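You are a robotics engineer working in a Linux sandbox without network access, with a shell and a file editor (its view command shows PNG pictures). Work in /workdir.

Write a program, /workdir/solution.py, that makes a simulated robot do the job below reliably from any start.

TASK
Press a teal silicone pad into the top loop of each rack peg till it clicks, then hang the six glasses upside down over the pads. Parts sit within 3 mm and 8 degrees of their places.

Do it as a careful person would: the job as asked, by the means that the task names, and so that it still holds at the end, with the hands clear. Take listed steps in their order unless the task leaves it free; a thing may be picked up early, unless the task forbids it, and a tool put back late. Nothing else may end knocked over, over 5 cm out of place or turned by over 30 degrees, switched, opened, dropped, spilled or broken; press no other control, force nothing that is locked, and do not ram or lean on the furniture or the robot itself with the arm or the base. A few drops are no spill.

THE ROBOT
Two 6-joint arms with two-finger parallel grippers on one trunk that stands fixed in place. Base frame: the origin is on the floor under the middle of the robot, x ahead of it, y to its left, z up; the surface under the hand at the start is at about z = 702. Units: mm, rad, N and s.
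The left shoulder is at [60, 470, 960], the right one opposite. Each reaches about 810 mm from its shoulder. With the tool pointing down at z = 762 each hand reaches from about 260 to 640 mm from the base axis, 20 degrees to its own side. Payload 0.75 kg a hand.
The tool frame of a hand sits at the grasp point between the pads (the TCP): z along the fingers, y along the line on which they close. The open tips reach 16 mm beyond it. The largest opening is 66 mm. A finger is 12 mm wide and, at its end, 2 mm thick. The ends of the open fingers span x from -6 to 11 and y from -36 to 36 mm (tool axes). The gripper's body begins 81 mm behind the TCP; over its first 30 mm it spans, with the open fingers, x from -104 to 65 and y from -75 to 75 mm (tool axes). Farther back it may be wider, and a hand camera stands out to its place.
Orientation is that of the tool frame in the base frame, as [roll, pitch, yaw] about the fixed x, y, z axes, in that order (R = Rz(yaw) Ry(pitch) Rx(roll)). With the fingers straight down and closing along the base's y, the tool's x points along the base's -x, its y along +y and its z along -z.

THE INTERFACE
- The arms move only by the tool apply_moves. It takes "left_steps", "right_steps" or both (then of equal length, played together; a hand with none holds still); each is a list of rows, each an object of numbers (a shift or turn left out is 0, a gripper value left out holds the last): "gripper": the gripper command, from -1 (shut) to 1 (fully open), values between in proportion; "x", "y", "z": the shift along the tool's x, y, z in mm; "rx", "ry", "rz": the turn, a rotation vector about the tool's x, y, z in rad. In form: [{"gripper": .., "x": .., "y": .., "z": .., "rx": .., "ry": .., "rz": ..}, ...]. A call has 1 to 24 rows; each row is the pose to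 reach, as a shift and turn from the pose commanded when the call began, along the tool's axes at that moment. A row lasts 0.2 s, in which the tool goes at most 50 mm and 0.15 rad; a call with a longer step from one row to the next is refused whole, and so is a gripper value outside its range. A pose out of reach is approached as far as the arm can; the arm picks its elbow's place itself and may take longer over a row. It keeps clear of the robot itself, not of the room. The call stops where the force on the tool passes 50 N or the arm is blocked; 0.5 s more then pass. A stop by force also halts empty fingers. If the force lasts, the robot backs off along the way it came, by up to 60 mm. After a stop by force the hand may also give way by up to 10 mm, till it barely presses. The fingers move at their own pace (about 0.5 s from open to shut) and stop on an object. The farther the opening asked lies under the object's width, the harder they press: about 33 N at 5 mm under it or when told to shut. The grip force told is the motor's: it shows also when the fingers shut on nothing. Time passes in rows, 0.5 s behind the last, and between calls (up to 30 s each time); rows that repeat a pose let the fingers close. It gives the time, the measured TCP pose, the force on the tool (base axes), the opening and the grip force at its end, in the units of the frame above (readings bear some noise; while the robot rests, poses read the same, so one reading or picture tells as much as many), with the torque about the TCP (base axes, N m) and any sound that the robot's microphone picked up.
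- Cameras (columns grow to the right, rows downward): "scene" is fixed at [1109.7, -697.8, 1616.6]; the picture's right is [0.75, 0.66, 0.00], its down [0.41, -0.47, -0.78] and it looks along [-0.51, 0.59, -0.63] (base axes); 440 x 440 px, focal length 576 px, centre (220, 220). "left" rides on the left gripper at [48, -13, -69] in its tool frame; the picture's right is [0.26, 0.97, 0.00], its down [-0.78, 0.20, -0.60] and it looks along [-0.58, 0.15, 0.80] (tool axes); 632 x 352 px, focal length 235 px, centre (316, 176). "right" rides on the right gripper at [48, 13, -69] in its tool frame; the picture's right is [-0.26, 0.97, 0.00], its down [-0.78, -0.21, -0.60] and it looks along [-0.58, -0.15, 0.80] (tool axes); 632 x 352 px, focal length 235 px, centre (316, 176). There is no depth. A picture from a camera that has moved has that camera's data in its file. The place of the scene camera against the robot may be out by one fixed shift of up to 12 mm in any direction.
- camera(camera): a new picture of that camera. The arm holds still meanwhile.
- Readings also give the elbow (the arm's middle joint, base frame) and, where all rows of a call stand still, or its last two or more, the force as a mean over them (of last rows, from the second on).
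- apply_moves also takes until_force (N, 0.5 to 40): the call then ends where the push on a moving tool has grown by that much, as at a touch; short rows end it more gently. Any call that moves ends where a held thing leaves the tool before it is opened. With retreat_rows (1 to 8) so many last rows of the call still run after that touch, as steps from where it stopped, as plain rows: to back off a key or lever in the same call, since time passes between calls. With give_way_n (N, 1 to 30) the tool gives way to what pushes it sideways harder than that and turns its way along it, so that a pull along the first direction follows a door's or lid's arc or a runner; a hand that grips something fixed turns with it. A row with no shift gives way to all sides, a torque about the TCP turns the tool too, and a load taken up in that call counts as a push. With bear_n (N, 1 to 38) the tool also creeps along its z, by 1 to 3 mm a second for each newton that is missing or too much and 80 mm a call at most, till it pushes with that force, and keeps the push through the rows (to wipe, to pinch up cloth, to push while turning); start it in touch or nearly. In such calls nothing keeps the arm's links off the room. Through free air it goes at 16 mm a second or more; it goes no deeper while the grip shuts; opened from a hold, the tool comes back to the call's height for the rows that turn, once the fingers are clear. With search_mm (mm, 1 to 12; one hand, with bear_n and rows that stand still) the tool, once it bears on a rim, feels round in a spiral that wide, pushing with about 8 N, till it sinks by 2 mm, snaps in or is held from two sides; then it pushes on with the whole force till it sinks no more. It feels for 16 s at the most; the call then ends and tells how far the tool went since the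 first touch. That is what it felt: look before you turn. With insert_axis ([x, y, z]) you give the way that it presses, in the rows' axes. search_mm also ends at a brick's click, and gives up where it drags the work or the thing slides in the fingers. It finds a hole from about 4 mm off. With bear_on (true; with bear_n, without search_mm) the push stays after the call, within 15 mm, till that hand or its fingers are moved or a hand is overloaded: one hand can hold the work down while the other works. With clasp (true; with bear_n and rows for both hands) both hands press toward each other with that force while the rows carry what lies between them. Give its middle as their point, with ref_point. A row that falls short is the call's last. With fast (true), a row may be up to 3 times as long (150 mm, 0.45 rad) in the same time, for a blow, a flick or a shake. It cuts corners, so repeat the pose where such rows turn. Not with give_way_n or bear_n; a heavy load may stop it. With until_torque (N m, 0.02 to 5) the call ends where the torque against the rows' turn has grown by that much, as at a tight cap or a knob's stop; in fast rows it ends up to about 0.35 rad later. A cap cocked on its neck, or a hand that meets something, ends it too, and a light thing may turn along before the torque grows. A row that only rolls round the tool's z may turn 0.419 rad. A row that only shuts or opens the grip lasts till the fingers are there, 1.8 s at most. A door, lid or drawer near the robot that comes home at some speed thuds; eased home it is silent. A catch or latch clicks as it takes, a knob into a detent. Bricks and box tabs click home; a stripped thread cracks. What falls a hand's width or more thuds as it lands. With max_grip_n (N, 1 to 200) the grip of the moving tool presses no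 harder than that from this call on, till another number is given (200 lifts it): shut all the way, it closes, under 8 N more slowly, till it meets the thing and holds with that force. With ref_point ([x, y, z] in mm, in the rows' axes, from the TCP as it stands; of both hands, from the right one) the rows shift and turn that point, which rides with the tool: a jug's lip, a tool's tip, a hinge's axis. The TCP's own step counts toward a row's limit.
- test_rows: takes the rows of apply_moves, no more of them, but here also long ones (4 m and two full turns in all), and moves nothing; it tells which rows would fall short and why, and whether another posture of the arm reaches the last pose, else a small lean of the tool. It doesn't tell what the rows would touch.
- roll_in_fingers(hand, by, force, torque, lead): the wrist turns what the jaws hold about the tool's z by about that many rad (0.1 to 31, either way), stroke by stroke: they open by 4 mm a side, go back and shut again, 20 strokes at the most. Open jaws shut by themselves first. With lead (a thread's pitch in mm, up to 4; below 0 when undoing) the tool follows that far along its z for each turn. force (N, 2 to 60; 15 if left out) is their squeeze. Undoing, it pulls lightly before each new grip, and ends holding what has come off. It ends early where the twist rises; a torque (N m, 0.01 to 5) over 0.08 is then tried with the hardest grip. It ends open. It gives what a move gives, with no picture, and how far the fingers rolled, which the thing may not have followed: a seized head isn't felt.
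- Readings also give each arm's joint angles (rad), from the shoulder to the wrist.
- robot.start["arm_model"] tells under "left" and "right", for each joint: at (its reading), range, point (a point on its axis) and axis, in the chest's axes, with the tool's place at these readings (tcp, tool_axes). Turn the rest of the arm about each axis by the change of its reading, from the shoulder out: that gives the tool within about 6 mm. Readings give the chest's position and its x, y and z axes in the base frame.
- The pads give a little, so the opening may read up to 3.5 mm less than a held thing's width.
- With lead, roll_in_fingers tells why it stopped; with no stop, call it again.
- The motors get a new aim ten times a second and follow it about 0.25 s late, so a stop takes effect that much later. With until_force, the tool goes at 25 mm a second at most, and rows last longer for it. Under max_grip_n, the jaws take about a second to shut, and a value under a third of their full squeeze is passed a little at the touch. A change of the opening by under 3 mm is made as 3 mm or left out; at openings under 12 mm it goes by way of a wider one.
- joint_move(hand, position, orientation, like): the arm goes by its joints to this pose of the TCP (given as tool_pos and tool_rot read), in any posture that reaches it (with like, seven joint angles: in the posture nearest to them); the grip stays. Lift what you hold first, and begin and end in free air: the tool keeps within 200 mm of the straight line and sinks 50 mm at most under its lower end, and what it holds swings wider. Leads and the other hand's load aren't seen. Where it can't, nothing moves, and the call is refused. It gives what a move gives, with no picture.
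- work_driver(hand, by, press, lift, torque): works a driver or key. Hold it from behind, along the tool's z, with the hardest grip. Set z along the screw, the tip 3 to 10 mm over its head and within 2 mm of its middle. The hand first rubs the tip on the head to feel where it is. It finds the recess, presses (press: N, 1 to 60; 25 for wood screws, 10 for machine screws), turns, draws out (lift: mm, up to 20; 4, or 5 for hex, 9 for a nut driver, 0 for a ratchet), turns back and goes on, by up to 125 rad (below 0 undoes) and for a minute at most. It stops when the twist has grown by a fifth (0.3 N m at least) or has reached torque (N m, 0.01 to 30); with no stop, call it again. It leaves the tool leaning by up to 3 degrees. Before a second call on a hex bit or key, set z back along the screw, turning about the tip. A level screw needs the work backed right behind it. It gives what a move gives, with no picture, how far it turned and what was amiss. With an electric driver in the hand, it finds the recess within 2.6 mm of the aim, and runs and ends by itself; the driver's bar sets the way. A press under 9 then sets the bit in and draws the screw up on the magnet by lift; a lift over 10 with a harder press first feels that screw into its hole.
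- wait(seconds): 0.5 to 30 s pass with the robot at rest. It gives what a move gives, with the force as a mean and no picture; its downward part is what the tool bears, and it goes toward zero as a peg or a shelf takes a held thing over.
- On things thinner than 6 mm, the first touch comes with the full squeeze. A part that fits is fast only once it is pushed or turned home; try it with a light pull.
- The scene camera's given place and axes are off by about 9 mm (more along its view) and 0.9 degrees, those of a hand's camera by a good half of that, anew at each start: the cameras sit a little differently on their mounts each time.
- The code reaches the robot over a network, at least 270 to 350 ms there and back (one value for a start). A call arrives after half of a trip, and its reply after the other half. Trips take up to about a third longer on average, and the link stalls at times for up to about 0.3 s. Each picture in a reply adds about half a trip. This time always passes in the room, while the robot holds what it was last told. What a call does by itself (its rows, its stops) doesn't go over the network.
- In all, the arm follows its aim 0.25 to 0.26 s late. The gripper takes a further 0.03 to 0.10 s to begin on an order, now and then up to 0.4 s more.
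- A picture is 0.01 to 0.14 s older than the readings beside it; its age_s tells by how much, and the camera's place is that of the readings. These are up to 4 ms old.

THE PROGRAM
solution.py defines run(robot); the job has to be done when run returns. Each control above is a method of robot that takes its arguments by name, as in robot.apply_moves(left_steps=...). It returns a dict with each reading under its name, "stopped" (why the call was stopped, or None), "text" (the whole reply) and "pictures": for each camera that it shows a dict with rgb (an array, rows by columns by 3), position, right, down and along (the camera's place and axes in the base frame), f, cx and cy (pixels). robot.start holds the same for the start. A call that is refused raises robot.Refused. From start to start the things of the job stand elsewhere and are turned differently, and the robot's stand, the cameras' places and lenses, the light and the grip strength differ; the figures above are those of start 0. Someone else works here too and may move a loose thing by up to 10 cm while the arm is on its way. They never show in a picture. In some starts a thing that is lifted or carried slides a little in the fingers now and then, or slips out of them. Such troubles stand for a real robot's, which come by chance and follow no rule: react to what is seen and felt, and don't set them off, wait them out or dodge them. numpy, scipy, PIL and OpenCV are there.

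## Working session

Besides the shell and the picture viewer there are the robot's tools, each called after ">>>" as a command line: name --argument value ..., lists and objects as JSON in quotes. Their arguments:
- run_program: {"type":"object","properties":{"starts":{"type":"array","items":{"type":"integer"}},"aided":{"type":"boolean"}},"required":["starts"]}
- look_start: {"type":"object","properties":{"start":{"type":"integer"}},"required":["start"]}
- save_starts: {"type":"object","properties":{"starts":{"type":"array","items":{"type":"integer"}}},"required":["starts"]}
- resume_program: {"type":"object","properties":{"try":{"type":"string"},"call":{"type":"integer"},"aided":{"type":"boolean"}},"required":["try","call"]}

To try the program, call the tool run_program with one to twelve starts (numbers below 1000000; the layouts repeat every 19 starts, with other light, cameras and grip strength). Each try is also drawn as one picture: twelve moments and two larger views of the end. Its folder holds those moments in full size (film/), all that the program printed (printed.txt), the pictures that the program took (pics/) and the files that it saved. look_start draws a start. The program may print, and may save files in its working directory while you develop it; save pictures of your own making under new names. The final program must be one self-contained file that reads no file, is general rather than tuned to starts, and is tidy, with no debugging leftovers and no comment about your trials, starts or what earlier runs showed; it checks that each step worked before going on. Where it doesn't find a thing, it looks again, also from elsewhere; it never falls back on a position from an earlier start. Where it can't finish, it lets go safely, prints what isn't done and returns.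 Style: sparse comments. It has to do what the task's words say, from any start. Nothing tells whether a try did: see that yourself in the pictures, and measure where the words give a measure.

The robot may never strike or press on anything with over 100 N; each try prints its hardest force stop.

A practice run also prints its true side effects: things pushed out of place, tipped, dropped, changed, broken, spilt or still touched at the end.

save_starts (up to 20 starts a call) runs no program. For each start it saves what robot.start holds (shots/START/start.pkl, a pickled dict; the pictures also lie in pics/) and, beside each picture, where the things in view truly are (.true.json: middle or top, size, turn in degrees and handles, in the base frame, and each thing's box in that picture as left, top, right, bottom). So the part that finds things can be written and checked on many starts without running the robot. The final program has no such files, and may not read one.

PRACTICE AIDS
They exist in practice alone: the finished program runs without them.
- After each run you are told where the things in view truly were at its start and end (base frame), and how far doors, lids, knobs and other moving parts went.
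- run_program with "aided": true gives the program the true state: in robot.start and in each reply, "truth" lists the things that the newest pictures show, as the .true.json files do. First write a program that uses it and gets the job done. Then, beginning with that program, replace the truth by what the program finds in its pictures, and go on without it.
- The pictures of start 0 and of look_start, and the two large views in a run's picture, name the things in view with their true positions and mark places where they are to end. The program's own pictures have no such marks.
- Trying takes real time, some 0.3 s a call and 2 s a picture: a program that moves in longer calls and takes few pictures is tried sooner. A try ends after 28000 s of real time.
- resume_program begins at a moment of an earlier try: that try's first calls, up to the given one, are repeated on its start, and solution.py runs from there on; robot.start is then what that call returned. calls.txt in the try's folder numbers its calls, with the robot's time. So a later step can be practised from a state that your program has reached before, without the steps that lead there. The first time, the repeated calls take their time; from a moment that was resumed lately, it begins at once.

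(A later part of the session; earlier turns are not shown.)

```bash
cd /workdir && cat src/d_rack.py src/e_pad.py src/f_glass.py src/g_room.py
```

```text
# ---- The rack: x across it, y along its handle, z up from the table

LOOPS = grid([64.2, -63.3], [86.7, -8.6, -101.9], [165])


def handle(y):
    return np.c_[0 * y, y, 198.2 + 28 * np.cos(np.minimum(np.abs(y) / 42.1, np.pi / 2))]


def rack_wires():
    """Rows of point, tangent and radius."""
    rows = []

    def wire(points, radius):
        points = np.asarray(points, float)
        rows.append(np.c_[(points[1:] + points[:-1]) / 2, unit(np.diff(points, axis=0)), [radius] * (len(points) - 1)])

    for loop in LOOPS:
        out = np.sign(loop[0]) * X
        knee, foot = loop - 8.5 * out - 1.5 * Z, loop - 23.2 * out + [3, 0, -130.3]
        for half in (-15.05 * Y, 15.05 * Y):
            wire(np.linspace(foot, knee, 11) + half, 1.25)
            wire(np.linspace(knee, loop, 3) + half, 1.25)
        t = np.linspace(0, np.pi, 11)[:, None]
        wire(loop + 15.6 * (Y * np.cos(t) + out * np.sin(t)), 1.25)
    for s in (-1, 1):
        wire(np.linspace((0.6 + 25.5 * s, -100, 29), (0.6 + 25.5 * s, 100, 29), 17), 1.6)
        wire(np.linspace((-45, 129.6 * s, 7.4), (45, 129.6 * s, 7.4), 7), 3)
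        for across_sign in (-1, 1):
            wire((ring(30.6, 7.4, 20)[:6] + [53.1, 98.9, 0]) * [across_sign, s, 1], 3)
        wire(np.linspace((0, 127.9 * s, 30), (0, 123.3 * s, 185), 11), 3.7)
        wire(handle(s * np.linspace(70, 110, 5)), 3.7)
    wire(handle(np.linspace(-50, 50, 11)), 3.7)
    return np.vstack(rows)


WIRES = rack_wires()


def gold(rgb):
    image = balanced(rgb)
    r, g, b = image.transpose(2, 0, 1)
    return np.clip(((r + g) / 2 - b - 0.5 * np.abs(0.85 * r - g)) / (image.mean(2) + 30), -0.05, 0.5)


def wire_scores(golden, cameras, sigma):
    image = np.clip(golden - 0.03, 0, 0.2)
    image = np.clip(blur(image, sigma) - blur(image, 3 * sigma), -0.1 / sigma, 0.1 / sigma)
    image[[0, -1]] = image[:, [0, -1]] = 0
    return sample(image, project(cameras, WIRES[::2, :3])).sum(1)


def match_wires(golden, camera, reach):
    pixels, normals = across(camera, WIRES[:, :3], WIRES[:, 3:6])
    depth = place(inv(camera), WIRES[:, :3])[:, 2]
    use = (depth > 30) & in_view(pixels) & (norm(np.cross(unit(WIRES[:, :3] - camera[:3, 3]), WIRES[:, 3:6])) > 0.2)
    use[0] |= not use.any()
    pixels, normals = pixels[use], normals[use]
    width = np.hypot(np.minimum(WIRES[use, 6] * FOCAL / np.maximum(depth[use], 30), 12) * 0.9, 0.8)
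    steps, taps = np.linspace(-1, 1, 41) * (reach + 0.3 * width)[:, None], np.linspace(-3, 3, 13)
    kernel = (1 - taps ** 2) * np.exp(-taps ** 2 / 2)
    probes = pixels[:, None, None] + (steps[..., None] + width[:, None, None] * taps)[..., None] * normals[:, None, None]
    along = (normals[:, ::-1] * [1, -1])[:, None, None]
    ridge = np.mean([sample(golden, probes + a * along) @ (kernel - kernel.mean()) for a in (-1.2, 0, 1.2)], 0)
    inner, i = ridge[:, 1:-1], np.arange(len(pixels))
    peaks = (inner >= ridge[:, :-2]) & (inner > ridge[:, 2:]) & (inner > 0.125)
    j = np.argmax(peaks * inner * np.exp(-np.linspace(-1, 1, 39) ** 2), 1) + 1
    found = peaks[i, j - 1]
    off = steps[i, j] + (steps[:, 1] - steps[:, 0]) * peak_offset(ridge[i, j - 1], ridge[i, j], ridge[i, j + 1])
    weighted = normals / np.hypot(1, 0.4 * width)[:, None]
    return WIRES[use, :3][found], (pixels + off[:, None] * normals)[found], weighted[found]


def track_rack(golden, guess, cov):
    """The camera's pose in the rack's frame, its covariance and the number of wire points that fit."""
    def misfit(step, points, seen, normals):
        return ((project(guess @ twist(step), points) - seen) * normals).sum(-1)

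    step, prior = np.zeros(6), 0.4 * np.linalg.cholesky(np.linalg.inv(cov)).T
    doubt = FOCAL * np.sqrt(np.trace(cov[:3, :3]) + np.trace(cov[3:, 3:]) / 250 ** 2)
    sigmas = [s for s in (6, 4.5, 3.5, 2.7, 2, 2, 1.5) if s < doubt]
    if sigmas:
        step = search([lambda d, s=s: wire_scores(golden, guess @ twist(d), s) for s in sigmas], cov)
    for reach in (6, 4, 2.5, 2):
        match = match_wires(golden, guess @ twist(step), reach)
        step = least_squares(lambda d: np.r_[misfit(d, *match), prior @ d], step, loss="cauchy", f_scale=reach / 4,
                             x_scale=np.sqrt(np.diag(cov)), ftol=1e-4).x
    gaps = misfit(step, *match)
    slopes = ((misfit(step + 1e-4 * np.eye(6), *match) - gaps) / 1e-4)[:, np.abs(gaps) < 0.6]
    floor = np.diag([1.0] * 3 + [1e-5] * 3)
    return guess @ twist(step), np.linalg.inv(slopes @ slopes.T / 0.5 ** 2 + floor), slopes.shape[1]


class Estimate:
    """A Kalman filter, fed with sightings of the rack, for its pose and size and for both arms' errors."""

    SLACK = np.diag(np.square([0.002] * 3 + [0.5] * 3))

    def __init__(self, arms):
        self.arms = arms
        self.eyes = {side: arm.eye for side, arm in arms.items()}
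        zero = np.array([1, 0.6, 0.6, 3, 3, 3]) * DEG
        mount, eye = [0.007, 0.007, 1e-4, 2, 2, 1.5], [0.0025] * 3 + [0.4] * 3
        self.mean = np.r_[560, 0, 704, 0, 1, np.zeros(36)]
        self.cov = np.diag(np.r_[200, 200, 8, 1, 0.02, np.tile(np.r_[zero, mount, eye], 2)] ** 2)

    @property
    def rack(self):
        return pose(turn(2, self.mean[3]), self.mean[:3])

    @property
    def table(self):
        return self.mean[2]

    @property
    def size(self):
        return self.mean[4]

    def errors(self, state, side):
        own, shoulder = state[..., 5 + 18 * SIDES.index(side):], shift(SHOULDER[side])
        return own[..., :6], shoulder @ twist(own[..., 6:]) @ inv(shoulder), self.eyes[side] @ twist(own[..., 12:])

    def expected(self, state, side, q):
        zero, mount, eye = self.errors(state, side)
        camera = inv(pose(turn(2, state[..., 3]), state[..., :3])) @ mount @ links(side, q + zero)[2] @ eye
        return pose(camera, camera[..., :3, 3] / state[..., 4:5])

    def linearise(self, state, side, q, camera):
        states = state + np.vstack([np.zeros(len(state)), 1e-4 * np.eye(len(state))])
        gaps = untwist(inv(camera) @ self.expected(states, side, q))
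        return gaps[0], (gaps[1:] - gaps[0]).T / 1e-4

    def absorb(self, sightings, prior=None):
        mean, cov = prior or (self.mean, self.cov)
        state = self.mean
        for _ in range(3):
            info = np.linalg.inv(cov)
            pull = info @ (mean - state)
            for side, q, camera, noise in sightings:
                gap, slopes = self.linearise(state, side, q, camera)
                weight = slopes.T @ np.linalg.inv(noise + self.SLACK)
                info, pull = info + weight @ slopes, pull - weight @ gap
            state = state + np.linalg.solve(info, pull)
        self.mean, self.cov = state, np.linalg.inv(info)
        for side, arm in self.arms.items():
            arm.zero, arm.mount, arm.eye = self.errors(state, side)

    def put(self, rack):
        self.mean[[0, 1, 3]] = *rack[:2, 3], heading_of(rack[:3, 0])

    def loosen(self, by):
        """The rack may have slid by about so many millimetres."""
        self.cov = self.cov + np.diag(np.r_[by, by, 0, by / 130, np.zeros(37)] ** 2)

    def sight(self, arm, rgb, least):
        guess = self.expected(self.mean, arm.side, arm.q)
        slopes = self.linearise(self.mean, arm.side, arm.q, guess)[1]
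        cov = slopes @ self.cov @ slopes.T + 4 * self.SLACK
        camera, noise, count = track_rack(gold(rgb), guess, cov)
        gap = untwist(inv(guess) @ camera)
        LOG('sight', arm.side, count, gap[:3] / DEG, gap[3:], gap @ np.linalg.solve(cov + noise, gap))
        KEEP('sight', rgb=rgb, guess=guess, camera=camera, count=count, cov=cov)
        if count >= least and gap @ np.linalg.solve(cov + noise, gap) < 40:
            return arm.side, arm.q, camera, noise
        return None

    def find_rack(self, arm, rgb):
        """Searches for the rack near its last place, or at first wherever gold shows, and starts its estimate afresh."""
        golden, camera = gold(rgb), arm.camera
        middle, span, turns = self.mean, np.arange(-120, 121, 10), self.mean[3] + np.arange(-40, 40, 5) * DEG
        if self.cov[3, 3] > 0.5:
            spots = on_level(camera, np.argwhere(blur(golden, 1) > 0.08)[:, ::-1], self.table + 90)
            spots = spots[norm(spots[:, :2] - [500, 0]) < 450]
            middle, turns = np.median(spots, 0) if len(spots) else middle, np.arange(-90, 270, 6) * DEG
        found, nudges = [], grid([-0.6, 0, 0.6], [-0.6, 0, 0.6], [0], [-0.005, 0, 0.005])
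        for some in np.split(turns, 4):
            tried = grid(middle[0] + span, middle[1] + span, [self.table], some)
            for sigma in (6, 4, 3):
                cameras = inv(pose(turn(2, tried[:, 3]), tried[:, :3])) @ camera
                best = np.argsort(-wire_scores(golden, cameras, sigma))[:150]
                tried = np.vstack(tried[best, None] + sigma * nudges)
            found.append(track_rack(golden, cameras[best[0]], np.diag(np.square([0.03] * 3 + [12] * 3))))
        seen, noise, count = max(found, key=lambda f: f[2])
        LOG('find', [f[2] for f in found])
        if count < 85:
            return False
        self.put(camera @ inv(seen))
        self.cov[[0, 1, 3]], self.cov[:, [0, 1, 3]] = 0, 0
        self.loosen(25)
        self.absorb([(arm.side, arm.q, seen, noise)])
        return True
# ---- Pads: the origin is the middle of the cap's top, z points away from the plug

PAD_HEIGHT, SEATED = 16.0, 12.0


def teal(rgb):
    r, g, b = blur(balanced(rgb), 0.7).transpose(2, 0, 1)
    return (np.minimum(g, b + 0.1 * g) - r - np.maximum(b - g, 0)) / (g + 18)


def pad_points(size):
    return size * np.vstack([ring(15.9, -1.2, 48), ring(16.75, -2.2, 48), ring(16.75, -10.8, 48), ring(9.3, -16, 24)])


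def spot_pads(view, table, size):
    """Places of teal patches if they lay on the table, and their areas as shares of a whole pad's."""
    rgb, camera, _ = view
    mask = cv2.morphologyEx(np.uint8(teal(rgb) > 0.28), cv2.MORPH_OPEN, np.ones((2, 2), np.uint8), anchor=(0, 0))
    labels, count = ndimage.label(cv2.morphologyEx(mask, cv2.MORPH_CLOSE, np.ones((5, 5), np.uint8)))
    found = []
    for patch in (np.argwhere((labels == k + 1))[:, ::-1] + 1 for k in range(count)):
        spot = on_level(camera, patch.mean(0), table + PAD_HEIGHT * size)
        if len(patch) < 25 or norm(spot - camera[:3, 3]) > 800:
            continue
        for _ in range(3):
            m = cv2.moments(cv2.convexHull(np.float32(project(camera, spot + pad_points(size)))))
            drift = patch.mean(0) - np.array([m["m10"], m["m01"]]) / m["m00"]
            spot = on_level(camera, project(camera, spot) + drift, spot[2])
        if len(patch) > 0.3 * m["m00"]:
            found.append((spot, len(patch) / m["m00"]))
    return found


def fit_pad(view, guess, spread, size):
    """Fits a pad's outline. Returns its pose and the share of the unhidden outline that fits."""
    rgb, camera, hidden = view
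    colour, points, spread = teal(rgb), pad_points(size), np.asarray(spread, float)
    inside = np.float32(np.where(hidden, 0, np.clip((colour - 0.28) * 8, -1, 1)))
    core = np.vstack([ring(r * size, h * size, 16) for r in (8, 15) for h in (-1.5, -8.5)])
    step = search([lambda d, s=s: sample(blur(inside, s), project(camera, place(guess @ twist(d), core))).mean(1)
                   - 0.003 * norm(d / spread) ** 2 for s in (6, 4, 2)], spread, 500)
    redness = np.maximum(balanced(rgb) @ np.float32([1.2, -0.6, -0.6]) + 150, 0)
    for reach, by_hue in ((10, 250), (6, 250), (3, 100), (2, 0)):
        pixels = project(camera, place(guess @ twist(step), points))
        hull = cv2.convexHull(np.float32(pixels), returnPoints=False)[:, 0]
        pixels = pixels[hull]
        normals = unit(unit(np.roll(pixels, -1, 0) - pixels) + unit(pixels - np.roll(pixels, 1, 0)))[:, ::-1] * [1, -1]
        clear = in_view(pixels, 5) & (sample(np.float32(hidden), pixels[None])[0] < 0.5)
        found, seen = rising_edges(redness + by_hue * np.clip(0.36 - colour, 0, 0.26), pixels, normals, reach)
        use = found & clear

        def misfit(d):
            gaps = ((project(camera, place(guess @ twist(d), points[hull])) - seen) * normals).sum(1)
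            return np.r_[gaps[use], d / spread]

        fit = least_squares(misfit, step, loss="soft_l1", f_scale=reach / 4, x_scale=spread, ftol=1e-4)
        step = fit.x
    return guess @ twist(step), (np.abs(fit.fun[:-6]) < 1.2).sum() / max(clear.sum(), 15)


def shows_plug(view, pad, size):
    """Whether rings show in what should be a pad's smooth top."""
    rings = size * np.array([ring(r, -3, 48) for r in np.arange(6, 14.1, 0.5)])
    shades = sample(np.log(grey(view.rgb) + 5), project(inv(pad) @ view.camera, rings)).reshape(-1, 8, 6).mean(2)
    return np.median(np.abs(shades[2:] - shades[:-2]).max(0)) > 0.075
# ---- Glasses: the origin is the middle of the foot, z points to the mouth

GLASS_HEIGHT, GLASS_RIM, GLASS_BASE = 104.0, 40.3, 11.0
LYING = 86.5 * DEG


def wall_radius(height):
    return 34.2 + 0.067 * height


def line_field(image, sigma):
    """Rows that give, times (1, cos 2a, sin 2a), how clearly a dark line with its normal at angle a passes a pixel."""
    soft = blur(np.log(image + 12), sigma)
    xx, xy, yy = (cv2.Sobel(soft, cv2.CV_32F, i, 2 - i) * sigma ** 2 / 4 for i in (2, 1, 0))
    return np.dstack([xx + yy, xx - yy, 2 * xy]) / (2 * np.sqrt(xx ** 2 + 2 * xy ** 2 + yy ** 2) + 0.03)[..., None]


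def rim_votes(view, corner, shape, step, radius):
    """For a level grid of places: how well a rim there shows in this view, and how much of it isn't hidden."""
    local = inv(view.camera) @ np.c_[[0, step, 0, 0], [step, 0, 0, 0], np.r_[corner, 1]]
    warp = np.c_[FOCAL * np.eye(3)[:, :2], np.r_[CENTRE, 1]] @ local[:3]
    flat, shown = (cv2.warpPerspective(image, warp, shape[::-1], flags=cv2.INTER_LINEAR | cv2.WARP_INVERSE_MAP)
                   for image in (grey(view.rgb), np.float32(~view.hidden)))
    rows, columns = np.ogrid[:shape[0], :shape[1]]
    x, y, height = (view.camera[:3, 3] - corner) / step
    shown *= (np.hypot(rows - x, columns - y) < 1.6 * height) & (warp[2, 0] * columns + warp[2, 1] * rows > -warp[2, 2])
    shown = cv2.erode(shown, np.ones((5, 5)))
    field = line_field(flat, 1.5 / step) * shown[..., None]
    rows, columns = np.mgrid[-1:1:(2 * int(radius / step) + 5) * 1j, -1:1:(2 * int(radius / step) + 5) * 1j]
    band = np.maximum(1 - np.abs(np.hypot(rows, columns) * (len(rows) // 2) - radius / step), 0)
    band, angle = band / band.sum(), 2 * np.arctan2(rows, columns)
    votes = sum(cv2.filter2D(field[..., i], -1, band * wave) for i, wave in enumerate((1, np.cos(angle), np.sin(angle))))
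    return votes, cv2.filter2D(shown, -1, band)


def spot_glasses(views, low, high, table, size, step=1.5, slack=3.0):
    """Feet of upright glasses between two corners on the table, with their scores, the clearest first."""
    corner, shape = np.r_[low[:2], table + size * (GLASS_HEIGHT - 1)], tuple(np.int32(np.subtract(high, low)[:2] / step))
    votes, shown = 0, 0.3
    for view in views:
        more, seen = rim_votes(view, corner, shape, step, size * GLASS_RIM)
        votes = votes + seen * cv2.dilate(more, np.ones((2 * int(slack / step) + 1,) * 2))
        shown = shown + seen ** 2
    score = blur(votes / shown, 0.5 + slack / step / 2)
    peaks = np.argwhere((score == ndimage.maximum_filter(score, int(100 / step))) & (score > 0.15))
    found = [(np.r_[corner[:2] + step * peak, table], score[tuple(peak)]) for peak in peaks]
    return sorted(found, key=lambda f: -f[1])


def edge_field(rgb):
    """Rows that give, times (cos 2a, sin 2a), how clearly an edge with its normal at angle a passes a pixel."""
    soft = blur(np.log(grey(rgb) + 12), 0.7)
    x, y = (cv2.Scharr(soft, cv2.CV_32F, i, 1 - i) / 32 for i in (1, 0))
    return np.dstack([x * x - y * y, 2 * x * y]) / (blur(x * x + y * y, 1.2) + 0.02 ** 2)[..., None]


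def glass_lines(eye):
    """Rows of point, tangent and weight: the star under the foot, the foot's edge and the outline as seen from eye."""
    def wall(angles, heights):
        return np.c_[np.cos(angles) * wall_radius(heights), np.sin(angles) * wall_radius(heights), heights]

    rows = [np.c_[ring(r, 3.5, 2 * r), ring(1, 0, 2 * r), [0.5] * (2 * r)] for r in (5, 8, 11, 14, 18)]
    rows.append(np.c_[ring(34.75, 5.25, 120), np.cross(Z, ring(1, 0, 120)), np.ones(120)])
    half = np.arccos(np.clip(wall_radius(eye[2]) / norm(eye[:2]), -1, 1))
    if half > 0.4:
        angles = heading_of(eye) + np.linspace(-half, half, 30)
        rim = wall(angles, np.full(30, GLASS_HEIGHT))
        rows.append(np.c_[rim, unit(np.cross(Z, rim)), np.ones(30)])
        for side in (wall(angle, np.linspace(12, 100, 20)) for angle in angles[[0, -1]]):
            rows.append(np.c_[side, unit(np.gradient(side, axis=0)), np.full(20, 0.7)])
    return np.vstack(rows)


def fit_glass(views, guess, spread, size, pivot=0.0):
    """Fits a glass that is seen from its foot's side, and may have tilted about a point so far up its axis.
    Returns its pose and how well its lines show."""
    def posed(steps):
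        return guess @ shift(pivot * Z) @ twist(steps) @ shift(-pivot * Z)

    def score(steps, sigma):
        total, shown = -0.5 * norm(steps / spread) ** 2, 20
        for camera, edges, lines in seen:
            pixels, normals = across(inv(posed(steps)) @ camera, size * lines[:, :3], lines[:, 3:6])
            field, (x, y) = sample(blur(edges, sigma), pixels), np.moveaxis(normals, -1, 0)
            weights = in_view(pixels) * lines[:, 6]
            total = total + ((field[..., 0] * (x * x - y * y) + field[..., 1] * 2 * x * y) * weights).sum(1)
            shown = shown + weights.sum(1)
        return total, shown

    seen = [(v.camera, edge_field(v.rgb), glass_lines(place(inv(guess), v.camera[:3, 3]) / size)) for v in views]
    step = search([lambda d, s=s: score(d, s)[0] for s in (3, 2.5, 2, 1.5, 1.2, 1, 1, 1)], spread, 400)
    return posed(step), np.divide(*score(step[None], 1))[0]


def pad_under(view, glass, size):
    """The way from a glass's axis to the pad that shows through its foot, or None."""
    camera, colour = inv(glass) @ view.camera, teal(view.rgb)
    foot = project(camera, np.vstack([ring(r, 10.2, 3 * r) for r in range(2, 29, 2)]))
    low, high = np.percentile(sample(colour, foot[None]), (20, 88))
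    colour = blur(np.float32(np.clip(4 * (colour - low) / max(high - low, 0.12) - 2, -1, 1)), 1)
    offsets = grid(np.arange(-14, 14, 0.35), np.arange(-14, 14, 0.35), [0])
    rings = size * np.vstack([ring(r, 10.2, 40) for r in range(14, 20)])
    inner, outer = np.split(project(camera, offsets[:, None] + rings), 2, 1)
    shown = in_view(inner) & in_view(outer)
    score = ((sample(colour, inner) - sample(colour, outer)) * shown).sum(1) / (2 * shown.sum(1) + 10)
    LOG('   under', score.max()) if score.max() < 0.5 else 0
    return glass[:3, :3] @ offsets[score > 0.95 * score.max()].mean(0) if score.max() > 0.3 else None


def grain(view):
    """Near 1 where the picture shows a fine colourless pattern such as a glass's, near -1 elsewhere."""
    corners = cv2.cornerMinEigenVal(blur(np.log(grey(view.rgb) + 25), 0.7), 3)
    rough, colour = blur(np.sqrt(np.maximum(corners, 1e-9)), 1), blur(balanced(view.rgb), 2)
    level = np.log2(rough / np.percentile(rough[~view.hidden], 40)) - 1.8
    return np.float32(np.clip(np.minimum(level, 3 - 20 * np.ptp(colour, 2) / (colour.max(2) + 20)), -1, 1) * ~view.hidden)


def tipped_glass(spot, heading, tilt, size):
    """A glass that touches the table, with its middle over a spot."""
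    half = size * GLASS_HEIGHT / 2
    middle = spot + np.multiply.outer(half * np.abs(np.cos(tilt)) + size * wall_radius(0) * np.sin(tilt), Z)
    return shift(middle) @ turn(2, heading) @ turn(1, tilt) @ shift(-half * Z)


def spot_grainy(views, table):
    """Spots on the table over which all views show a fine pattern, the clearest first."""
    spots, total, shown = grid(np.arange(190, 830, 10), np.arange(-500, 750, 10), [table]), 0, 10
    for view in views:
        pixels = project(view.camera, spots[:, None] + np.vstack([ring(15, 60, 4), ring(30, 38, 12)]))
        near = norm((spots - view.camera[:3, 3])[:, None, :2]) < 330
        weights = in_view(pixels) * near * sample(np.float32(~view.hidden), pixels)
        total, shown = total + (sample(grain(view), pixels) * weights).sum(1), shown + weights.sum(1)
    score = (total / shown).reshape(64, -1)
    score = np.where(score == ndimage.maximum_filter(score, 11), score, 0).ravel()
    LOG('  grainy', np.c_[spots[:, :2], score][np.argsort(-score)[:(score > 0.1).sum()]].round(2).tolist())
    return spots[np.argsort(-score)[:(score > 0.15).sum()]]


def fit_fallen_glass(view, spot, size):
    """Fits a glass on its side or upside down. Returns its spot, its pose and how well its outline holds the grain."""
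    image, outline = grain(view), size * np.vstack([ring(wall_radius(h) + 2, h, 24) for h in (-1, GLASS_HEIGHT + 1)])

    def contrast(glass):
        hull = cv2.convexHull(np.int32(project(inv(glass) @ view.camera, outline)))
        inside = cv2.fillConvexPoly(np.zeros(image.shape, np.uint8), hull, 1)
        return cv2.mean(image, inside)[0] - cv2.mean(image, cv2.dilate(inside, np.ones((15, 15))) - inside)[0] / 3

    def fit(heading, tilt):
        def posed(steps):
            return tipped_glass(spot + steps * [1, 1, 0], heading + steps[..., 2], tilt, size)

        step = search([lambda steps: np.array([contrast(glass) for glass in posed(steps)])] * 7, (14, 14, 0.5), 200)
        return spot + step * [1, 1, 0], posed(step), contrast(posed(step))

    fits = [fit(heading, LYING) for heading in SPINS[::18]] + [fit(0, np.pi)]
    LOG('  lying', *[np.r_[f[0][:2], heading_of(f[1][:3, 2]) / DEG, f[2]] for f in fits])
    return max(fits, key=lambda f: f[2])
# ---- Keeping clear of things

HAND_BOXES = np.array([[[-21, -75, -108], [21, 75, -78]], [[-35, -35, -230], [35, 35, -100]],
                       [[20, -24, -88], [62, 24, -68]], [[-107, -22, -140], [-35, 22, -87]]], float)
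PLATFORM_FRONT, PLATFORM_TOP = 182.0, 835.0
RACK_POINTS = np.vstack([WIRES[:, :3], grid([-88, 88], np.arange(-105, 106, 15), [15]),
                         grid(np.arange(-70, 71, 14), [-128, 128], [15])]
                        + [handle(np.arange(-120, 121, 6)) + (x, 0, 1.5) for x in (-3.4, 3.4)])
GLASS_POINTS = np.vstack([ring(wall_radius(h), h, 24) for h in (30, 55, 80, 104)] + [ring(28, 0, 12), ring(34.7, 5, 60)])


def hand_corners(width):
    """The last four are the fingertips."""
    fingers = [grid([-2 - 0.362 * t, 7.8 + 0.203 * t], np.multiply([-1, 1], width / 2 + 2 + 0.437 * t), [16 - t])
               for t in (55, 0)]
    return np.vstack([grid(*box.T) for box in HAND_BOXES] + fingers)


def hand_distance(local, width):
    """Roughly how far points, given in the tool's frame, lie from the hand."""
    x, y, t = local[..., 0], np.abs(local[..., 1]) - width / 2, 16 - local[..., 2]
    nearest = np.maximum.reduce([x - 7.8 - 0.203 * t, -2 - 0.362 * t - x, 0.101 * t - y, y - 2 - 0.45 * t,
                                 -t, t - 95, np.abs(x) - 26, y - 30])
    for low, high in HAND_BOXES:
        out = np.maximum(low - local, local - high)
        nearest = np.minimum(nearest, np.maximum(np.maximum(out[..., 0], out[..., 1]), out[..., 2]))
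    return nearest


def clearance(arm, qs, points, table, width=OPEN, glass=None):
    """The least distance of hand, forearm and held glass from the points, the table and the robot's platform."""
    elbow, wrist, tool = (arm.mount @ frame for frame in links(arm.side, qs + arm.zero))
    body = place(tool, hand_corners(width)[:-4])
    if glass is not None:
        body = np.hstack([body, place(tool @ glass, GLASS_POINTS[::3])])
    least = np.minimum(body[..., 2].min(1) - table,
                       np.maximum(body[..., 0] - PLATFORM_FRONT, body[..., 2] - PLATFORM_TOP).min(1))
    base = body - SHOULDER[arm.side]
    least = np.minimum(least, np.maximum(norm(base[..., :2]) - 80, base[..., 2] - 50).min(1))
    points = points[cKDTree(place(tool, -130 * Z)).query(points)[0] < 300]
    if len(points):
        least = np.minimum(least, hand_distance(place(inv(tool), points), width).min(1))
        local = place(inv(wrist), points)
        local[..., 2] -= np.clip(local[..., 2], -FOREARM, 0)
        least = np.minimum(least, norm(local).min(1) - 38)
        if glass is not None:
            local = place(inv(tool @ glass), points)
            least = np.minimum(least, np.maximum(norm(local[..., :2]) - 42, np.abs(local[..., 2] - 52) - 52).min(1))
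    return least
```

```bash
cd /workdir && cat src/h_cell.py src/i_pads.py
```

```text
# ---- The work cell: what stands where, and how the arms get about in it

def view_poses(arm, eye, target):
    """Tool poses with the camera at eye and the target in the part of the picture that the fingers leave free."""
    return frame_along(unit(np.subtract(target, eye)), eye) @ turn(2, SPINS) @ turn(0, -0.34) @ inv(arm.eye)


def off_rack(racks, spots):
    """How far spots on the table lie outside the rack's base."""
    return norm(np.maximum(np.abs(place(inv(racks), spots)[..., :2]) - (55, 100), 0)) - 32


def nearest(spots, others):
    """For each spot, the level distance to the nearest of the others."""
    gaps = np.asarray(spots)[..., None, :2] - np.reshape(others, (-1, 3))[:, :2]
    return norm(gaps).min(-1, initial=1e3)


def opens_up(gaps, path, slope, enough):
    """Whether a gap is wide enough all along a path; it may narrow toward both ends."""
    wanted = np.minimum(gaps[0] + slope * norm(path - path[0]), gaps[-1] + slope * norm(path - path[-1]))
    return (gaps > np.minimum(wanted - 15 * slope, enough)).all()


def rest_pose(arm):
    s = MIRROR[arm.side]
    return pose(aim(s * 20 * DEG, 80 * DEG), (330, -s * 380, 1080))


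class Cell:
    def __init__(self, robot):
        self.arms = {side: Arm(robot, side) for side in SIDES}
        self.left, self.right = self.arms.values()
        self.estimate = Estimate(self.arms)
        self.pads, self.glasses, self.fallen = [], [], []
        self.padded, self.hung = set(), {}  # pegs with a pad; pegs with a glass, and by how much it is off
        self.at_work = self.way = None
        self.drift = np.array([0.8, 0.2, 0])  # what makes up for a glass's shift as the fingers let go of it

    rack = property(lambda self: self.estimate.rack)
    table = property(lambda self: self.estimate.table)
    size = property(lambda self: self.estimate.size)

    def seat(self, peg):
        """The middle of a seated pad's top, in the rack's frame."""
        return self.size * (LOOPS[peg] + SEATED * Z)

    def hanging(self, peg):
        return shift(self.seat(peg) + self.size * GLASS_BASE * Z) @ turn(0, np.pi)

    def obstacles(self, arm, but=None):
        pad, glass = pad_points(self.size)[:48:6], self.size * GLASS_POINTS
        fixed = [self.size * RACK_POINTS] + [self.seat(peg) + pad for peg in self.padded]
        fixed += [place(self.hanging(peg), glass) for peg in self.hung if peg != but]
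        other = self.left if arm is self.right else self.right
        hand = [hand_corners(other.width)] + ([] if other.glass is None else [place(other.glass, glass)])
        stays_at = rest_pose(other) if self.at_work == other.side else other.tool
        return np.vstack([place(self.rack, np.vstack(fixed)), place(stays_at, np.vstack(hand))]
                         + [spot + pad for spot in self.pads] + [spot + glass for spot in self.glasses]
                         + [place(lying, glass) for lying in self.fallen])

    def room(self, arm, tools, width=OPEN, points=None):
        """The clearance at each of these poses; minus infinity out of reach."""
        room, reached = np.full(len(tools), -np.inf), arm.leeway(tools) > 0.03
        if reached.any():
            points = self.obstacles(arm) if points is None else points
            room[reached] = clearance(arm, arm.inverse(tools[reached]), points, self.table, width)
        return room

    def choose(self, arm, tools, room, cost=0, least=3, plenty=25):
        """The index of the pose that is clear, easy on the joints and near the arm's posture, or None."""
        turning = np.nan_to_num(np.abs(arm.inverse(tools) - arm.q)[:, 3:].sum(1))
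        merit = np.minimum(room, plenty) + 60 * np.minimum(arm.leeway(tools), 0.35) - 1.5 * turning - cost
        return int(np.argmax(np.where(room >= least, merit, -np.inf))) if room.max() >= least else None

    def choose_low(self, arm, tools, width, cost=0):
        """The best of these poses that can also be come at from straight above, or None."""
        room = np.minimum(self.room(arm, tools, width), self.room(arm, shift(60 * Z) @ tools, width))
        best = self.choose(arm, tools, room, cost)
        return None if best is None else tools[best]

    def travel(self, arm, tool, width=None):
        """Goes to a pose, over a detour where the direct way isn't clear."""
        if self.at_work not in (arm.side, None):
            idle, self.at_work = self.arms[self.at_work], None
            self.travel(idle, rest_pose(idle))
        self.at_work = arm.side
        ends, points, random = np.array([arm.tool, tool]), self.obstacles(arm), np.random.default_rng(1)
        goal, width = arm.inverse(tool), width if arm.pad is None and arm.glass is None else None
        if np.isnan(goal).any():
            raise Failed(f"the {arm.side} arm can't reach")
        outline = np.vstack([hand_corners(OPEN)] + ([] if arm.glass is None else [place(arm.glass, GLASS_POINTS)]))
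        for effort in np.linspace(0, 1, 300):
            level = ends[:, 2, 3].min() + random.uniform(0, 400 * effort ** 0.2)
            vias = arm.inverse(shift(np.outer(np.maximum(level - ends[:, 2, 3], 0), Z)) @ ends)
            vias = np.where(np.isnan(vias), [arm.q, goal], vias)
            vias += effort * random.random() * random.normal([0, -0.4, 0, 0, 0, 0], 0.5, (2, 6))
            stops = [arm.q, *np.clip(vias, LOWEST, HIGHEST), goal]
            path = np.vstack([np.linspace(a, b, 16) for a, b in zip(stops, stops[1:])])
            room = clearance(arm, path, points, self.table, max(arm.width, width or 0), arm.glass)
            tools = arm.forward(path)
            tips, height = place(tools, TIP), place(tools, outline)[..., 2].min(1) - self.table
            if opens_up(room, tips, 0.2, max(30 - 43 * effort, 9)) and opens_up(height, tips[:, :2], 0.5, 130):
                LOG('   detour', effort) if effort > 0.3 else 0
                return arm.follow(arm.pace(path, 200 if arm.glass is None else 150), width=width)
        raise Failed(f"the {arm.side} arm finds no clear way")

    def view(self, arm, eye, target, roll=None):
        """A picture of the target from this place, or None where the hand can't go."""
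        tools = view_poses(arm, eye, target)
        q = np.nan_to_num(arm.inverse(tools))
        cost = 5 * np.abs(q[:, 3]) + (0 if roll is None else 20 * np.abs(q[:, 5] - roll))
        best = self.choose(arm, tools, self.room(arm, tools), cost, least=20)
        if best is None:
            return None
        self.travel(arm, tools[best], width=OPEN)
        return arm.look()

    def view_down(self, target, height):
        arm = self.left if target[1] > 0 else self.right
        out = (target - SHOULDER[arm.side]) * [1, 1, 0]
        return self.view(arm, target - unit(out) * max(norm(out) - 470, 0) + height * Z, target)

    def sight_rack(self, arm, view, slid=3.0):
        """Updates the estimate. Returns the rack's pose, as this very picture has it if it shows enough."""
        self.estimate.loosen(slid)
        sighting = self.estimate.sight(arm, view.rgb, 60 if self.hung else 27)
        if sighting is None:
            return self.rack
        self.estimate.absorb([sighting])
        return arm.camera @ inv(pose(sighting[2], self.size * sighting[2][:3, 3]))

    def find_rack_by_pads(self, view):
        """Hung glasses hide the rack's wires, but the pads show through them."""
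        colour = np.float32(teal(view.rgb) > 0.15)
        discs = [np.vstack([self.seat(peg) + ring(radius, 0, 8) for peg in self.padded]) for radius in (10, 24)]

        def score(steps, sigma):
            cameras = inv(self.rack @ twist(steps)) @ view.camera
            return np.subtract(*[sample(blur(colour, sigma), project(cameras, disc)).mean(1) for disc in discs])

        step = search([lambda d, s=s: score(d, s) for s in (10, 10, 8, 6, 4, 3, 3)], (0, 0, 0.2, 35, 35, 0), 6000)
        LOG('  by pads', step * [57, 57, 57, 1, 1, 1], score(step[None], 2))
        KEEP('bypads', view=view, rack=self.rack @ twist(step), size=self.size)
        if score(step[None], 2)[0] < 0.45:
            return False
        self.estimate.put(self.rack @ twist(step))
        self.sight_rack(self.right, view)
        return True

    def seek_rack(self):
        for eye in ((-130, -90, 430), (-230, -130, 426), (-160, -250, 446), (-200, 0, 400))[not self.hung:]:
            middle = self.rack[:3, 3]
            view = self.view(self.right, np.maximum(middle + eye, (280, -400, 0)), middle + 100 * Z, roll=0)
            if view and (self.find_rack_by_pads(view) if self.hung else self.estimate.find_rack(self.right, view.rgb)):
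                TRUE('glass rack', self.rack[:3, 3] + 114.5 * Z)
                return view
        raise Failed("the rack wasn't found")

    def shows_pad(self, view, peg):
        disc = project(inv(self.rack) @ view.camera, self.seat(peg) + ring(12, -3, 24))
        LOG('  shows', sample(np.float32(teal(view.rgb) > 0.25), disc[None]).mean())
        return sample(np.float32(teal(view.rgb) > 0.25), disc[None]).mean() > 0.6

    def fit_camera(self, arm):
        best = 0
        for x, y in ((330, 330), (400, 470), (300, 200)):
            spot = np.array([x, -MIRROR[arm.side] * y, 1000])
            arm.swing(pose(aim(heading_of(spot - SHOULDER[arm.side]), 115 * DEG), spot))
            widths, pictures = zip(*[(arm.grip(width), arm.look().rgb) for width in (26, 46, OPEN)])
            eye, quality = fit_eye(arm.side, pictures, widths)
            LOG('eye', arm.side, untwist(inv(nominal_eye(arm.side)) @ eye) * [1000, 1000, 1000, 1, 1, 1], quality)
            if quality > best:
                best, arm.eye, self.estimate.eyes[arm.side] = quality, eye, eye
            if best > 0.7:
                break
        arm.swing(rest_pose(arm))

    def calibrate(self):
        """Looks at the rack from many postures, which fixes its pose and the arms' errors. Returns the views."""
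        estimate, sightings, views = self.estimate, [], []
        for arm in self.arms.values():
            self.fit_camera(arm)
        self.seek_rack()
        prior = estimate.mean.copy(), estimate.cov + np.diag(np.r_[100, 100, 0, 1, np.zeros(37)] ** 2)
        for arm in (self.right, self.left):
            for bearing, away, up, roll in ((0, 260, 400, 0), (-35, 230, 330, 0), (-10, 260, 290, 0),
                                            (0, 130, 400, 1.5), (40, 260, 400, 1.5), (-30, 200, 400, 2.8),
                                            (30, 230, 370, -1.5), (0, 150, 400, -2.8)):
                middle = self.rack[:3, 3]
                way = heading_of(SHOULDER[arm.side] - middle) + MIRROR[arm.side] * bearing * DEG
                view = self.view(arm, middle + [away * np.cos(way), away * np.sin(way), up], middle + 100 * Z, roll)
                sighting = view and estimate.sight(arm, view.rgb, 50)
                if sighting:
                    sightings.append(sighting)
                    views.append((arm, arm.q, view))
                    estimate.absorb(sightings, prior)
            if sum(sighting[0] == arm.side for sighting in sightings) < 3:
                raise Failed(f"the {arm.side} camera doesn't make out the rack")
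        LOG('rack', estimate.mean[:3], estimate.mean[3] / DEG, self.size * 100, 'zero', estimate.mean[5:11] / DEG, estimate.mean[23:29] / DEG)
        return [view._replace(camera=arm.forward(q) @ arm.eye) for arm, q, view in views]

    def spot_loose_pads(self, views):
        seats, spots, found = place(self.rack, [self.seat(peg) for peg in range(6)]), [], []
        for view in views:
            eye = view.camera[:3, 3]
            spots += [spot for spot, share in spot_pads(view, self.table, self.size) if 0.45 < share < 1.35
                      and all(norm(np.cross(seats[peg] - eye, unit(spot - eye))) > 25 for peg in self.padded)]
        spots = np.reshape(spots, (-1, 3))
        while len(spots):
            gaps = norm(spots[:, None] - spots)
            gaps = gaps[np.argmax((gaps < 12).sum(1))]
            found.append(np.median(spots[gaps < 12], 0))
            spots = spots[gaps > 28]
        return found

    def spot_loose_glasses(self, views):
        found = spot_glasses(views, (200, -500), (900, 750), self.table, self.size)
        return [spot for spot, score in found if score > 0.32 and off_rack(self.rack, spot) > 22]

    def fallen_glasses(self, views):
        """Looks closely at grainy spots that nothing accounts for. Gives the poses of glasses that lie still there."""
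        for spot in spot_grainy(views, self.table):
            if nearest(spot, self.glasses) > 55 and off_rack(self.rack, spot) > 25 and self.view_down(spot + 40 * Z, 230):
                for _ in range(40):
                    before, view = spot, self.arms[self.at_work].look()
                    spot, glass, quality = fit_fallen_glass(view, spot, self.size)
                    if quality < 0.5 or norm(spot - before) < 2:
                        break
                if quality > 0.5 and nearest(spot, self.glasses) > 65:
                    yield glass

    def survey(self, views=(), near=(300, 0, 0)):
        """Looks over the table from more and more places, till all loose pads and glasses are found."""
        views, wanted = list(views), (6 - len(self.padded), 6 - len(self.hung))
        targets = grid([270, 450, 650], [-430, -230, -30, 130, 320, 510], [self.table + 50])
        targets = targets[np.argsort(nearest(targets, near))]
        for group in [[]] + np.array_split(targets, 6):
            views += filter(None, [self.view_down(target, 340) for target in group])
            pads, glasses = self.spot_loose_pads(views), self.spot_loose_glasses(views) if views else []
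            if len(pads) >= wanted[0] and len(glasses) >= wanted[1]:
                break
        self.pads, self.glasses = pads[:wanted[0]], glasses[:wanted[1]]
        self.fallen = list(itertools.islice(self.fallen_glasses(views), wanted[1] - len(self.glasses)))
        LOG('survey', len(views), 'pads', np.reshape(pads, (-1, 3))[:, :2].round().tolist(), 'glasses', np.reshape(glasses, (-1, 3))[:, :2].round().tolist())
# ---- Setting things aside

def in_the_way(way, spots, margin):
    gaps = off_rack(way, spots)
    return gaps.min(0) < np.minimum(margin, gaps[0] - 1)


def pad_can_stay(way, spots, margin=0):
    gaps = off_rack(way, spots)
    return (gaps.min(0) > 45 + margin) & (gaps[-1] > 60 + margin) & (nearest(spots, SHOULDER["right"]) < 575 - margin)


def free_spots(cell):
    """Spots on the strip of table next to the robot, well in from its edges."""
    spots = grid(np.arange(258, 420, 11), np.arange(-601, 600, 11), [cell.table])
    x, y, _ = spots.T
    spots = spots[(x > 172 + 0.23 * np.abs(y)) & (x < 490 + 0.3 * y) & (place(inv(cell.way[0]), spots)[:, 1] < 420)]
    return spots[(nearest(spots, cell.pads) > 62) & (nearest(spots, cell.glasses) > 120)]


def pad_places(cell, arm):
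    """Spots for a held pad, each with the tool poses that set it down as near upright as can be."""
    spots = free_spots(cell)
    spots = spots[pad_can_stay(cell.rack[None], spots, 15)]
    lasting = pad_can_stay(cell.way[np.argmin(apart(cell.way, cell.rack)):], spots, 15)
    tilt = np.ceil((angle_between(arm.pad[:3, 2], -Z) - 55 * DEG) / (np.pi / 2)) * np.pi / 2
    for spot in spots[np.argsort(spots[:, 0] + 0.5 * np.abs(spots[:, 1] + 200) - 1000 * lasting)]:
        pads = resting_pad(cell, spot, SPINS, -tilt * np.sign(arm.pad[0, 2]))
        if tilt:
            next_grips = cap_grips(cell, pads[0], heading_of(pads[:, :3, 2]), STEEP)
            pads = pads[(cell.room(arm, next_grips, 52) > 10) & (arm.leeway(next_grips) > 0.25)]
        if len(pads):
            yield spot + cell.size * PAD_HEIGHT * Z, pads @ inv(arm.pad)


def glass_places(cell, arm):
    spots = free_spots(cell)
    spots = spots[off_rack(cell.way, spots).min(0) > 100]
    stance = shift(cell.size * GLASS_HEIGHT * Z) @ turn(0, np.pi) if arm.holds_foot else np.eye(4)
    for spot in spots[np.argsort(nearest(spots, cell.left.tool[:3, 3]))]:
        yield spot, shift(spot) @ turn(2, SPINS) @ stance @ inv(arm.glass)


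def set_aside(cell, arm):
    """Sets what the hand holds on a free spot next to the robot, off the rack's way."""
    places, things = (glass_places, cell.glasses) if arm.pad is None else (pad_places, cell.pads)
    width = np.clip(arm.width + 17, 30, OPEN)
    for spot, tools in places(cell, arm):
        tool = cell.choose_low(arm, tools, width)
        if tool is not None:
            LOG('aside', spot, 'lean', angle_between(tool[:3, 2], -Z) / DEG)
            cell.travel(arm, shift(60 * Z) @ tool)
            with arm.dip():
                arm.line(shift(6 * Z) @ tool, speed=70)
                arm.line(shift(-1.5 * Z) @ tool, speed=15)
                arm.release(width)
            return things.append(spot)
    raise Failed("there is no free place on the table")


# ---- Handling pads. One that has fallen over is righted by quarter turns, from one steep lean to the other.

STEEP = 41 * DEG


def resting_pad(cell, spot, heading, tilt):
    height = cell.table + cell.size * np.interp(abs(tilt), (0, np.pi / 2, np.pi), (10, 16.75, 6))
    return shift([*spot[:2], height]) @ turn(2, heading) @ turn(1, tilt) @ shift(6 * cell.size * Z)


def find_pad(cell, view, spot):
    """The pose of a pad on the table, upright, on its edge or upside down, and how well it fits."""
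    def fit(heading, tilt, spread=(0.002, 0.002, 0.002, 4, 4, 0.3)):
        return fit_pad(view, resting_pad(cell, spot, heading, tilt), spread, cell.size)

    seen, quality = fit(0, 0)
    if quality < 0.6:
        return max((fit(heading, np.pi / 2, (0.3, 0.002, 0.002, 0.3, 4, 4)) for heading in SPINS[::9]),
                   key=lambda f: f[1])
    return fit(0, np.pi) if shows_plug(view, seen, cell.size) else (seen, quality)


def cap_grips(cell, pad, spin, lean):
    middle = np.maximum(place(pad, -6 * cell.size * Z), (-np.inf, -np.inf, cell.table + 8))
    return shift(middle) @ turn(2, spin) @ turn(1, np.pi + lean) @ shift(3 * Z - TIP)


def go_over_pad(cell, pad):
    """Brings a hand over a pad. Returns its arm and the tool pose that takes the pad across its cap."""
    spins = SPINS[::2] if abs(pad[2, 2]) > 0.5 else heading_of(pad[:3, 2]) + np.array([0, np.pi])
    leans = [0, STEEP] + ([15 * DEG, -15 * DEG, 30 * DEG] if pad[2, 2] > 0.5 else [])
    tools = cap_grips(cell, pad, *grid(spins, leans).T)
    for arm in (cell.right, cell.left):
        grip = cell.choose_low(arm, tools, 52, 50 * angle_between(tools[:, :3, 2], -pad[:3, 2]))
        if grip is not None:
            cell.travel(arm, shift(60 * Z) @ grip, width=52)
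            return arm, grip
    raise Failed("a pad lies where no hand can get at it")


def check_pad(cell, arm, view):
    seen, quality = fit_pad(view, arm.tool @ arm.pad, (0.002, 0.002, 0.002, 2.5, 0.7, 1.5), cell.size)
    LOG('  held', untwist(inv(arm.tool @ arm.pad) @ seen)[3:], quality, arm.width)
    KEEP('held', view=view, seen=seen, size=cell.size)
    if quality < 0.5 or arm.width < 20:
        raise Failed("a pad doesn't sit right between the fingers")
    arm.pad = inv(arm.tool) @ seen
    return arm.pad


def lift_pad(cell, arm, pad, grip):
    with arm.dip():
        arm.line(shift(25 * Z) @ grip, shift(1.5 * Z) @ grip, speed=70)
        arm.settle(grip, (0.9, 1.8, 0.9))
        view = arm.look()
        seen, quality = fit_pad(view, pad, (0.002, 0.002, 0.002, 1.5, 1.5, 1), cell.size)
        LOG('  between', (seen - pad)[:3, 3], quality)
        KEEP('between', view=view, seen=seen, size=cell.size)
        if quality < 0.5 or norm((seen - pad)[:3, 3]) > 5:
            raise Failed("a pad has moved")
        held = inv(arm.tool) @ seen
        arm.pad = frame_along(unit(held[:3, 2] * [1, abs(pad[2, 2]), 1]), held[:3, 3] * [1, 0, 1])
        arm.grip(0)
        LOG('  gripped', arm.width)
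    check_pad(cell, arm, arm.look())
    return arm


def take_pad(cell, index):
    """Lifts a loose pad. Returns the arm that holds it."""
    pad = resting_pad(cell, cell.pads.pop(index), 0, 0)
    for _ in range(4):
        arm, grip = go_over_pad(cell, pad)
        view, expected = arm.look(), pad
        spots = [spot for spot in cell.spot_loose_pads([view]) if nearest(spot, cell.pads) > 20] or [pad[:3, 3]]
        pad, quality = find_pad(cell, view, spots[np.argmin(nearest(spots, pad[:3, 3]))])
        moved = (pad - expected)[:3, 3]
        LOG('pad', arm.side, pad[:3, 3], moved, quality, 'lean', angle_between(grip[:3, 2], -Z) / DEG, pad[:3, 2] if pad[2, 2] < 0.5 else '')
        KEEP('pad', view=view, seen=pad, size=cell.size)
        if quality > 0.6 and norm(moved) < 12 and angle_between(pad[:3, 2], expected[:3, 2]) < 8 * DEG:
            return lift_pad(cell, arm, pad, shift(moved) @ grip)
    raise Failed("a pad isn't where it was seen")


def take_pad_off_loop(cell, peg):
    pad = cell.rack @ shift(cell.seat(peg) + 4 * Z)
    arm, grip = go_over_pad(cell, pad)
    seen, quality = fit_pad(arm.look(), pad, (0.002, 0.002, 0.002, 4, 4, 0.3), cell.size)
    LOG('perched', (seen - pad)[:3, 3], quality)
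    return lift_pad(cell, arm, seen, shift((seen - pad)[:3, 3]) @ grip)


def push_home(arm, tool):
    """Presses down toward a pose, harder and harder till there is a click."""
    target, arm.heard = place(tool, TIP), ""
    for allowed in (1.2, 1.3, 1.5, 1.8, np.inf):
        arm.settle(shift(9.5 * Z) @ tool, (0.6, 0.6, 1.5))
        arm.line(shift(3 * Z) @ tool, speed=12, loaded=True)
        miss = (target - place(arm.tool, TIP)) * [1, 1, 0]
        LOG('   touch', place(arm.tool, TIP) - target)
        if norm(miss) < allowed:
            break
        tool = shift(miss / 2) @ tool
    for force in (5, 12, 19, 26, 33, 39):
        if "snap" not in arm.heard and arm.tool[2, 3] > tool[2, 3] - 3:
            arm.push(tool, -force * Z)
            LOG('   push', force, place(arm.tool, TIP) - target, arm.force, arm.width)
    arm.push(arm.tool, -2 * Z)


def press_on_loop(cell, peg):
    """Presses the pad in the right hand into a peg's loop or, with the fingertips, the pad that lies there.
    Tells whether it clicked."""
    arm = cell.right
    held, width = (shift(TIP) @ turn(1, np.pi), 14) if arm.pad is None else (arm.pad, 46)
    tool = cell.choose_low(arm, cell.rack @ shift(cell.seat(peg)) @ turn(2, SPINS) @ inv(held), width)
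    if tool is None:
        raise Failed("a peg is out of reach")
    seated = inv(cell.rack) @ tool @ held
    LOG('press', peg, width)
    cell.travel(arm, shift(60 * Z) @ tool, width)
    with arm.dip():
        arm.line(shift(14 * Z) @ tool, speed=60)
        view = arm.look()
        held = held if arm.pad is None else check_pad(cell, arm, view)
        with suppress(Failed):
            push_home(arm, cell.sight_rack(arm, view) @ seated @ inv(held))
        arm.release(width)
    view = arm.look()
    cell.sight_rack(arm, view)
    if not cell.shows_pad(view, peg) and not cell.shows_pad(cell.seek_rack(), peg):
        raise Failed("a pad doesn't stay in its loop")
    return "snap" in arm.heard


def fit_next_pad(cell, failures):
    peg = min(set(range(6)) - cell.padded)
    if failures and cell.shows_pad(cell.seek_rack(), peg):
        arm = take_pad_off_loop(cell, peg)
    elif cell.pads:
        arm = take_pad(cell, failures % len(cell.pads))
    else:
        raise Failed("a pad wasn't found")
    if arm is cell.left or angle_between(arm.pad[:3, 2], -Z) > 20 * DEG:
        set_aside(cell, arm)
    elif any(press_on_loop(cell, peg) for _ in range(2)):
        cell.padded.add(peg)
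    else:
        raise Failed("a pad doesn't click in")
    return len(cell.padded) == 6
```

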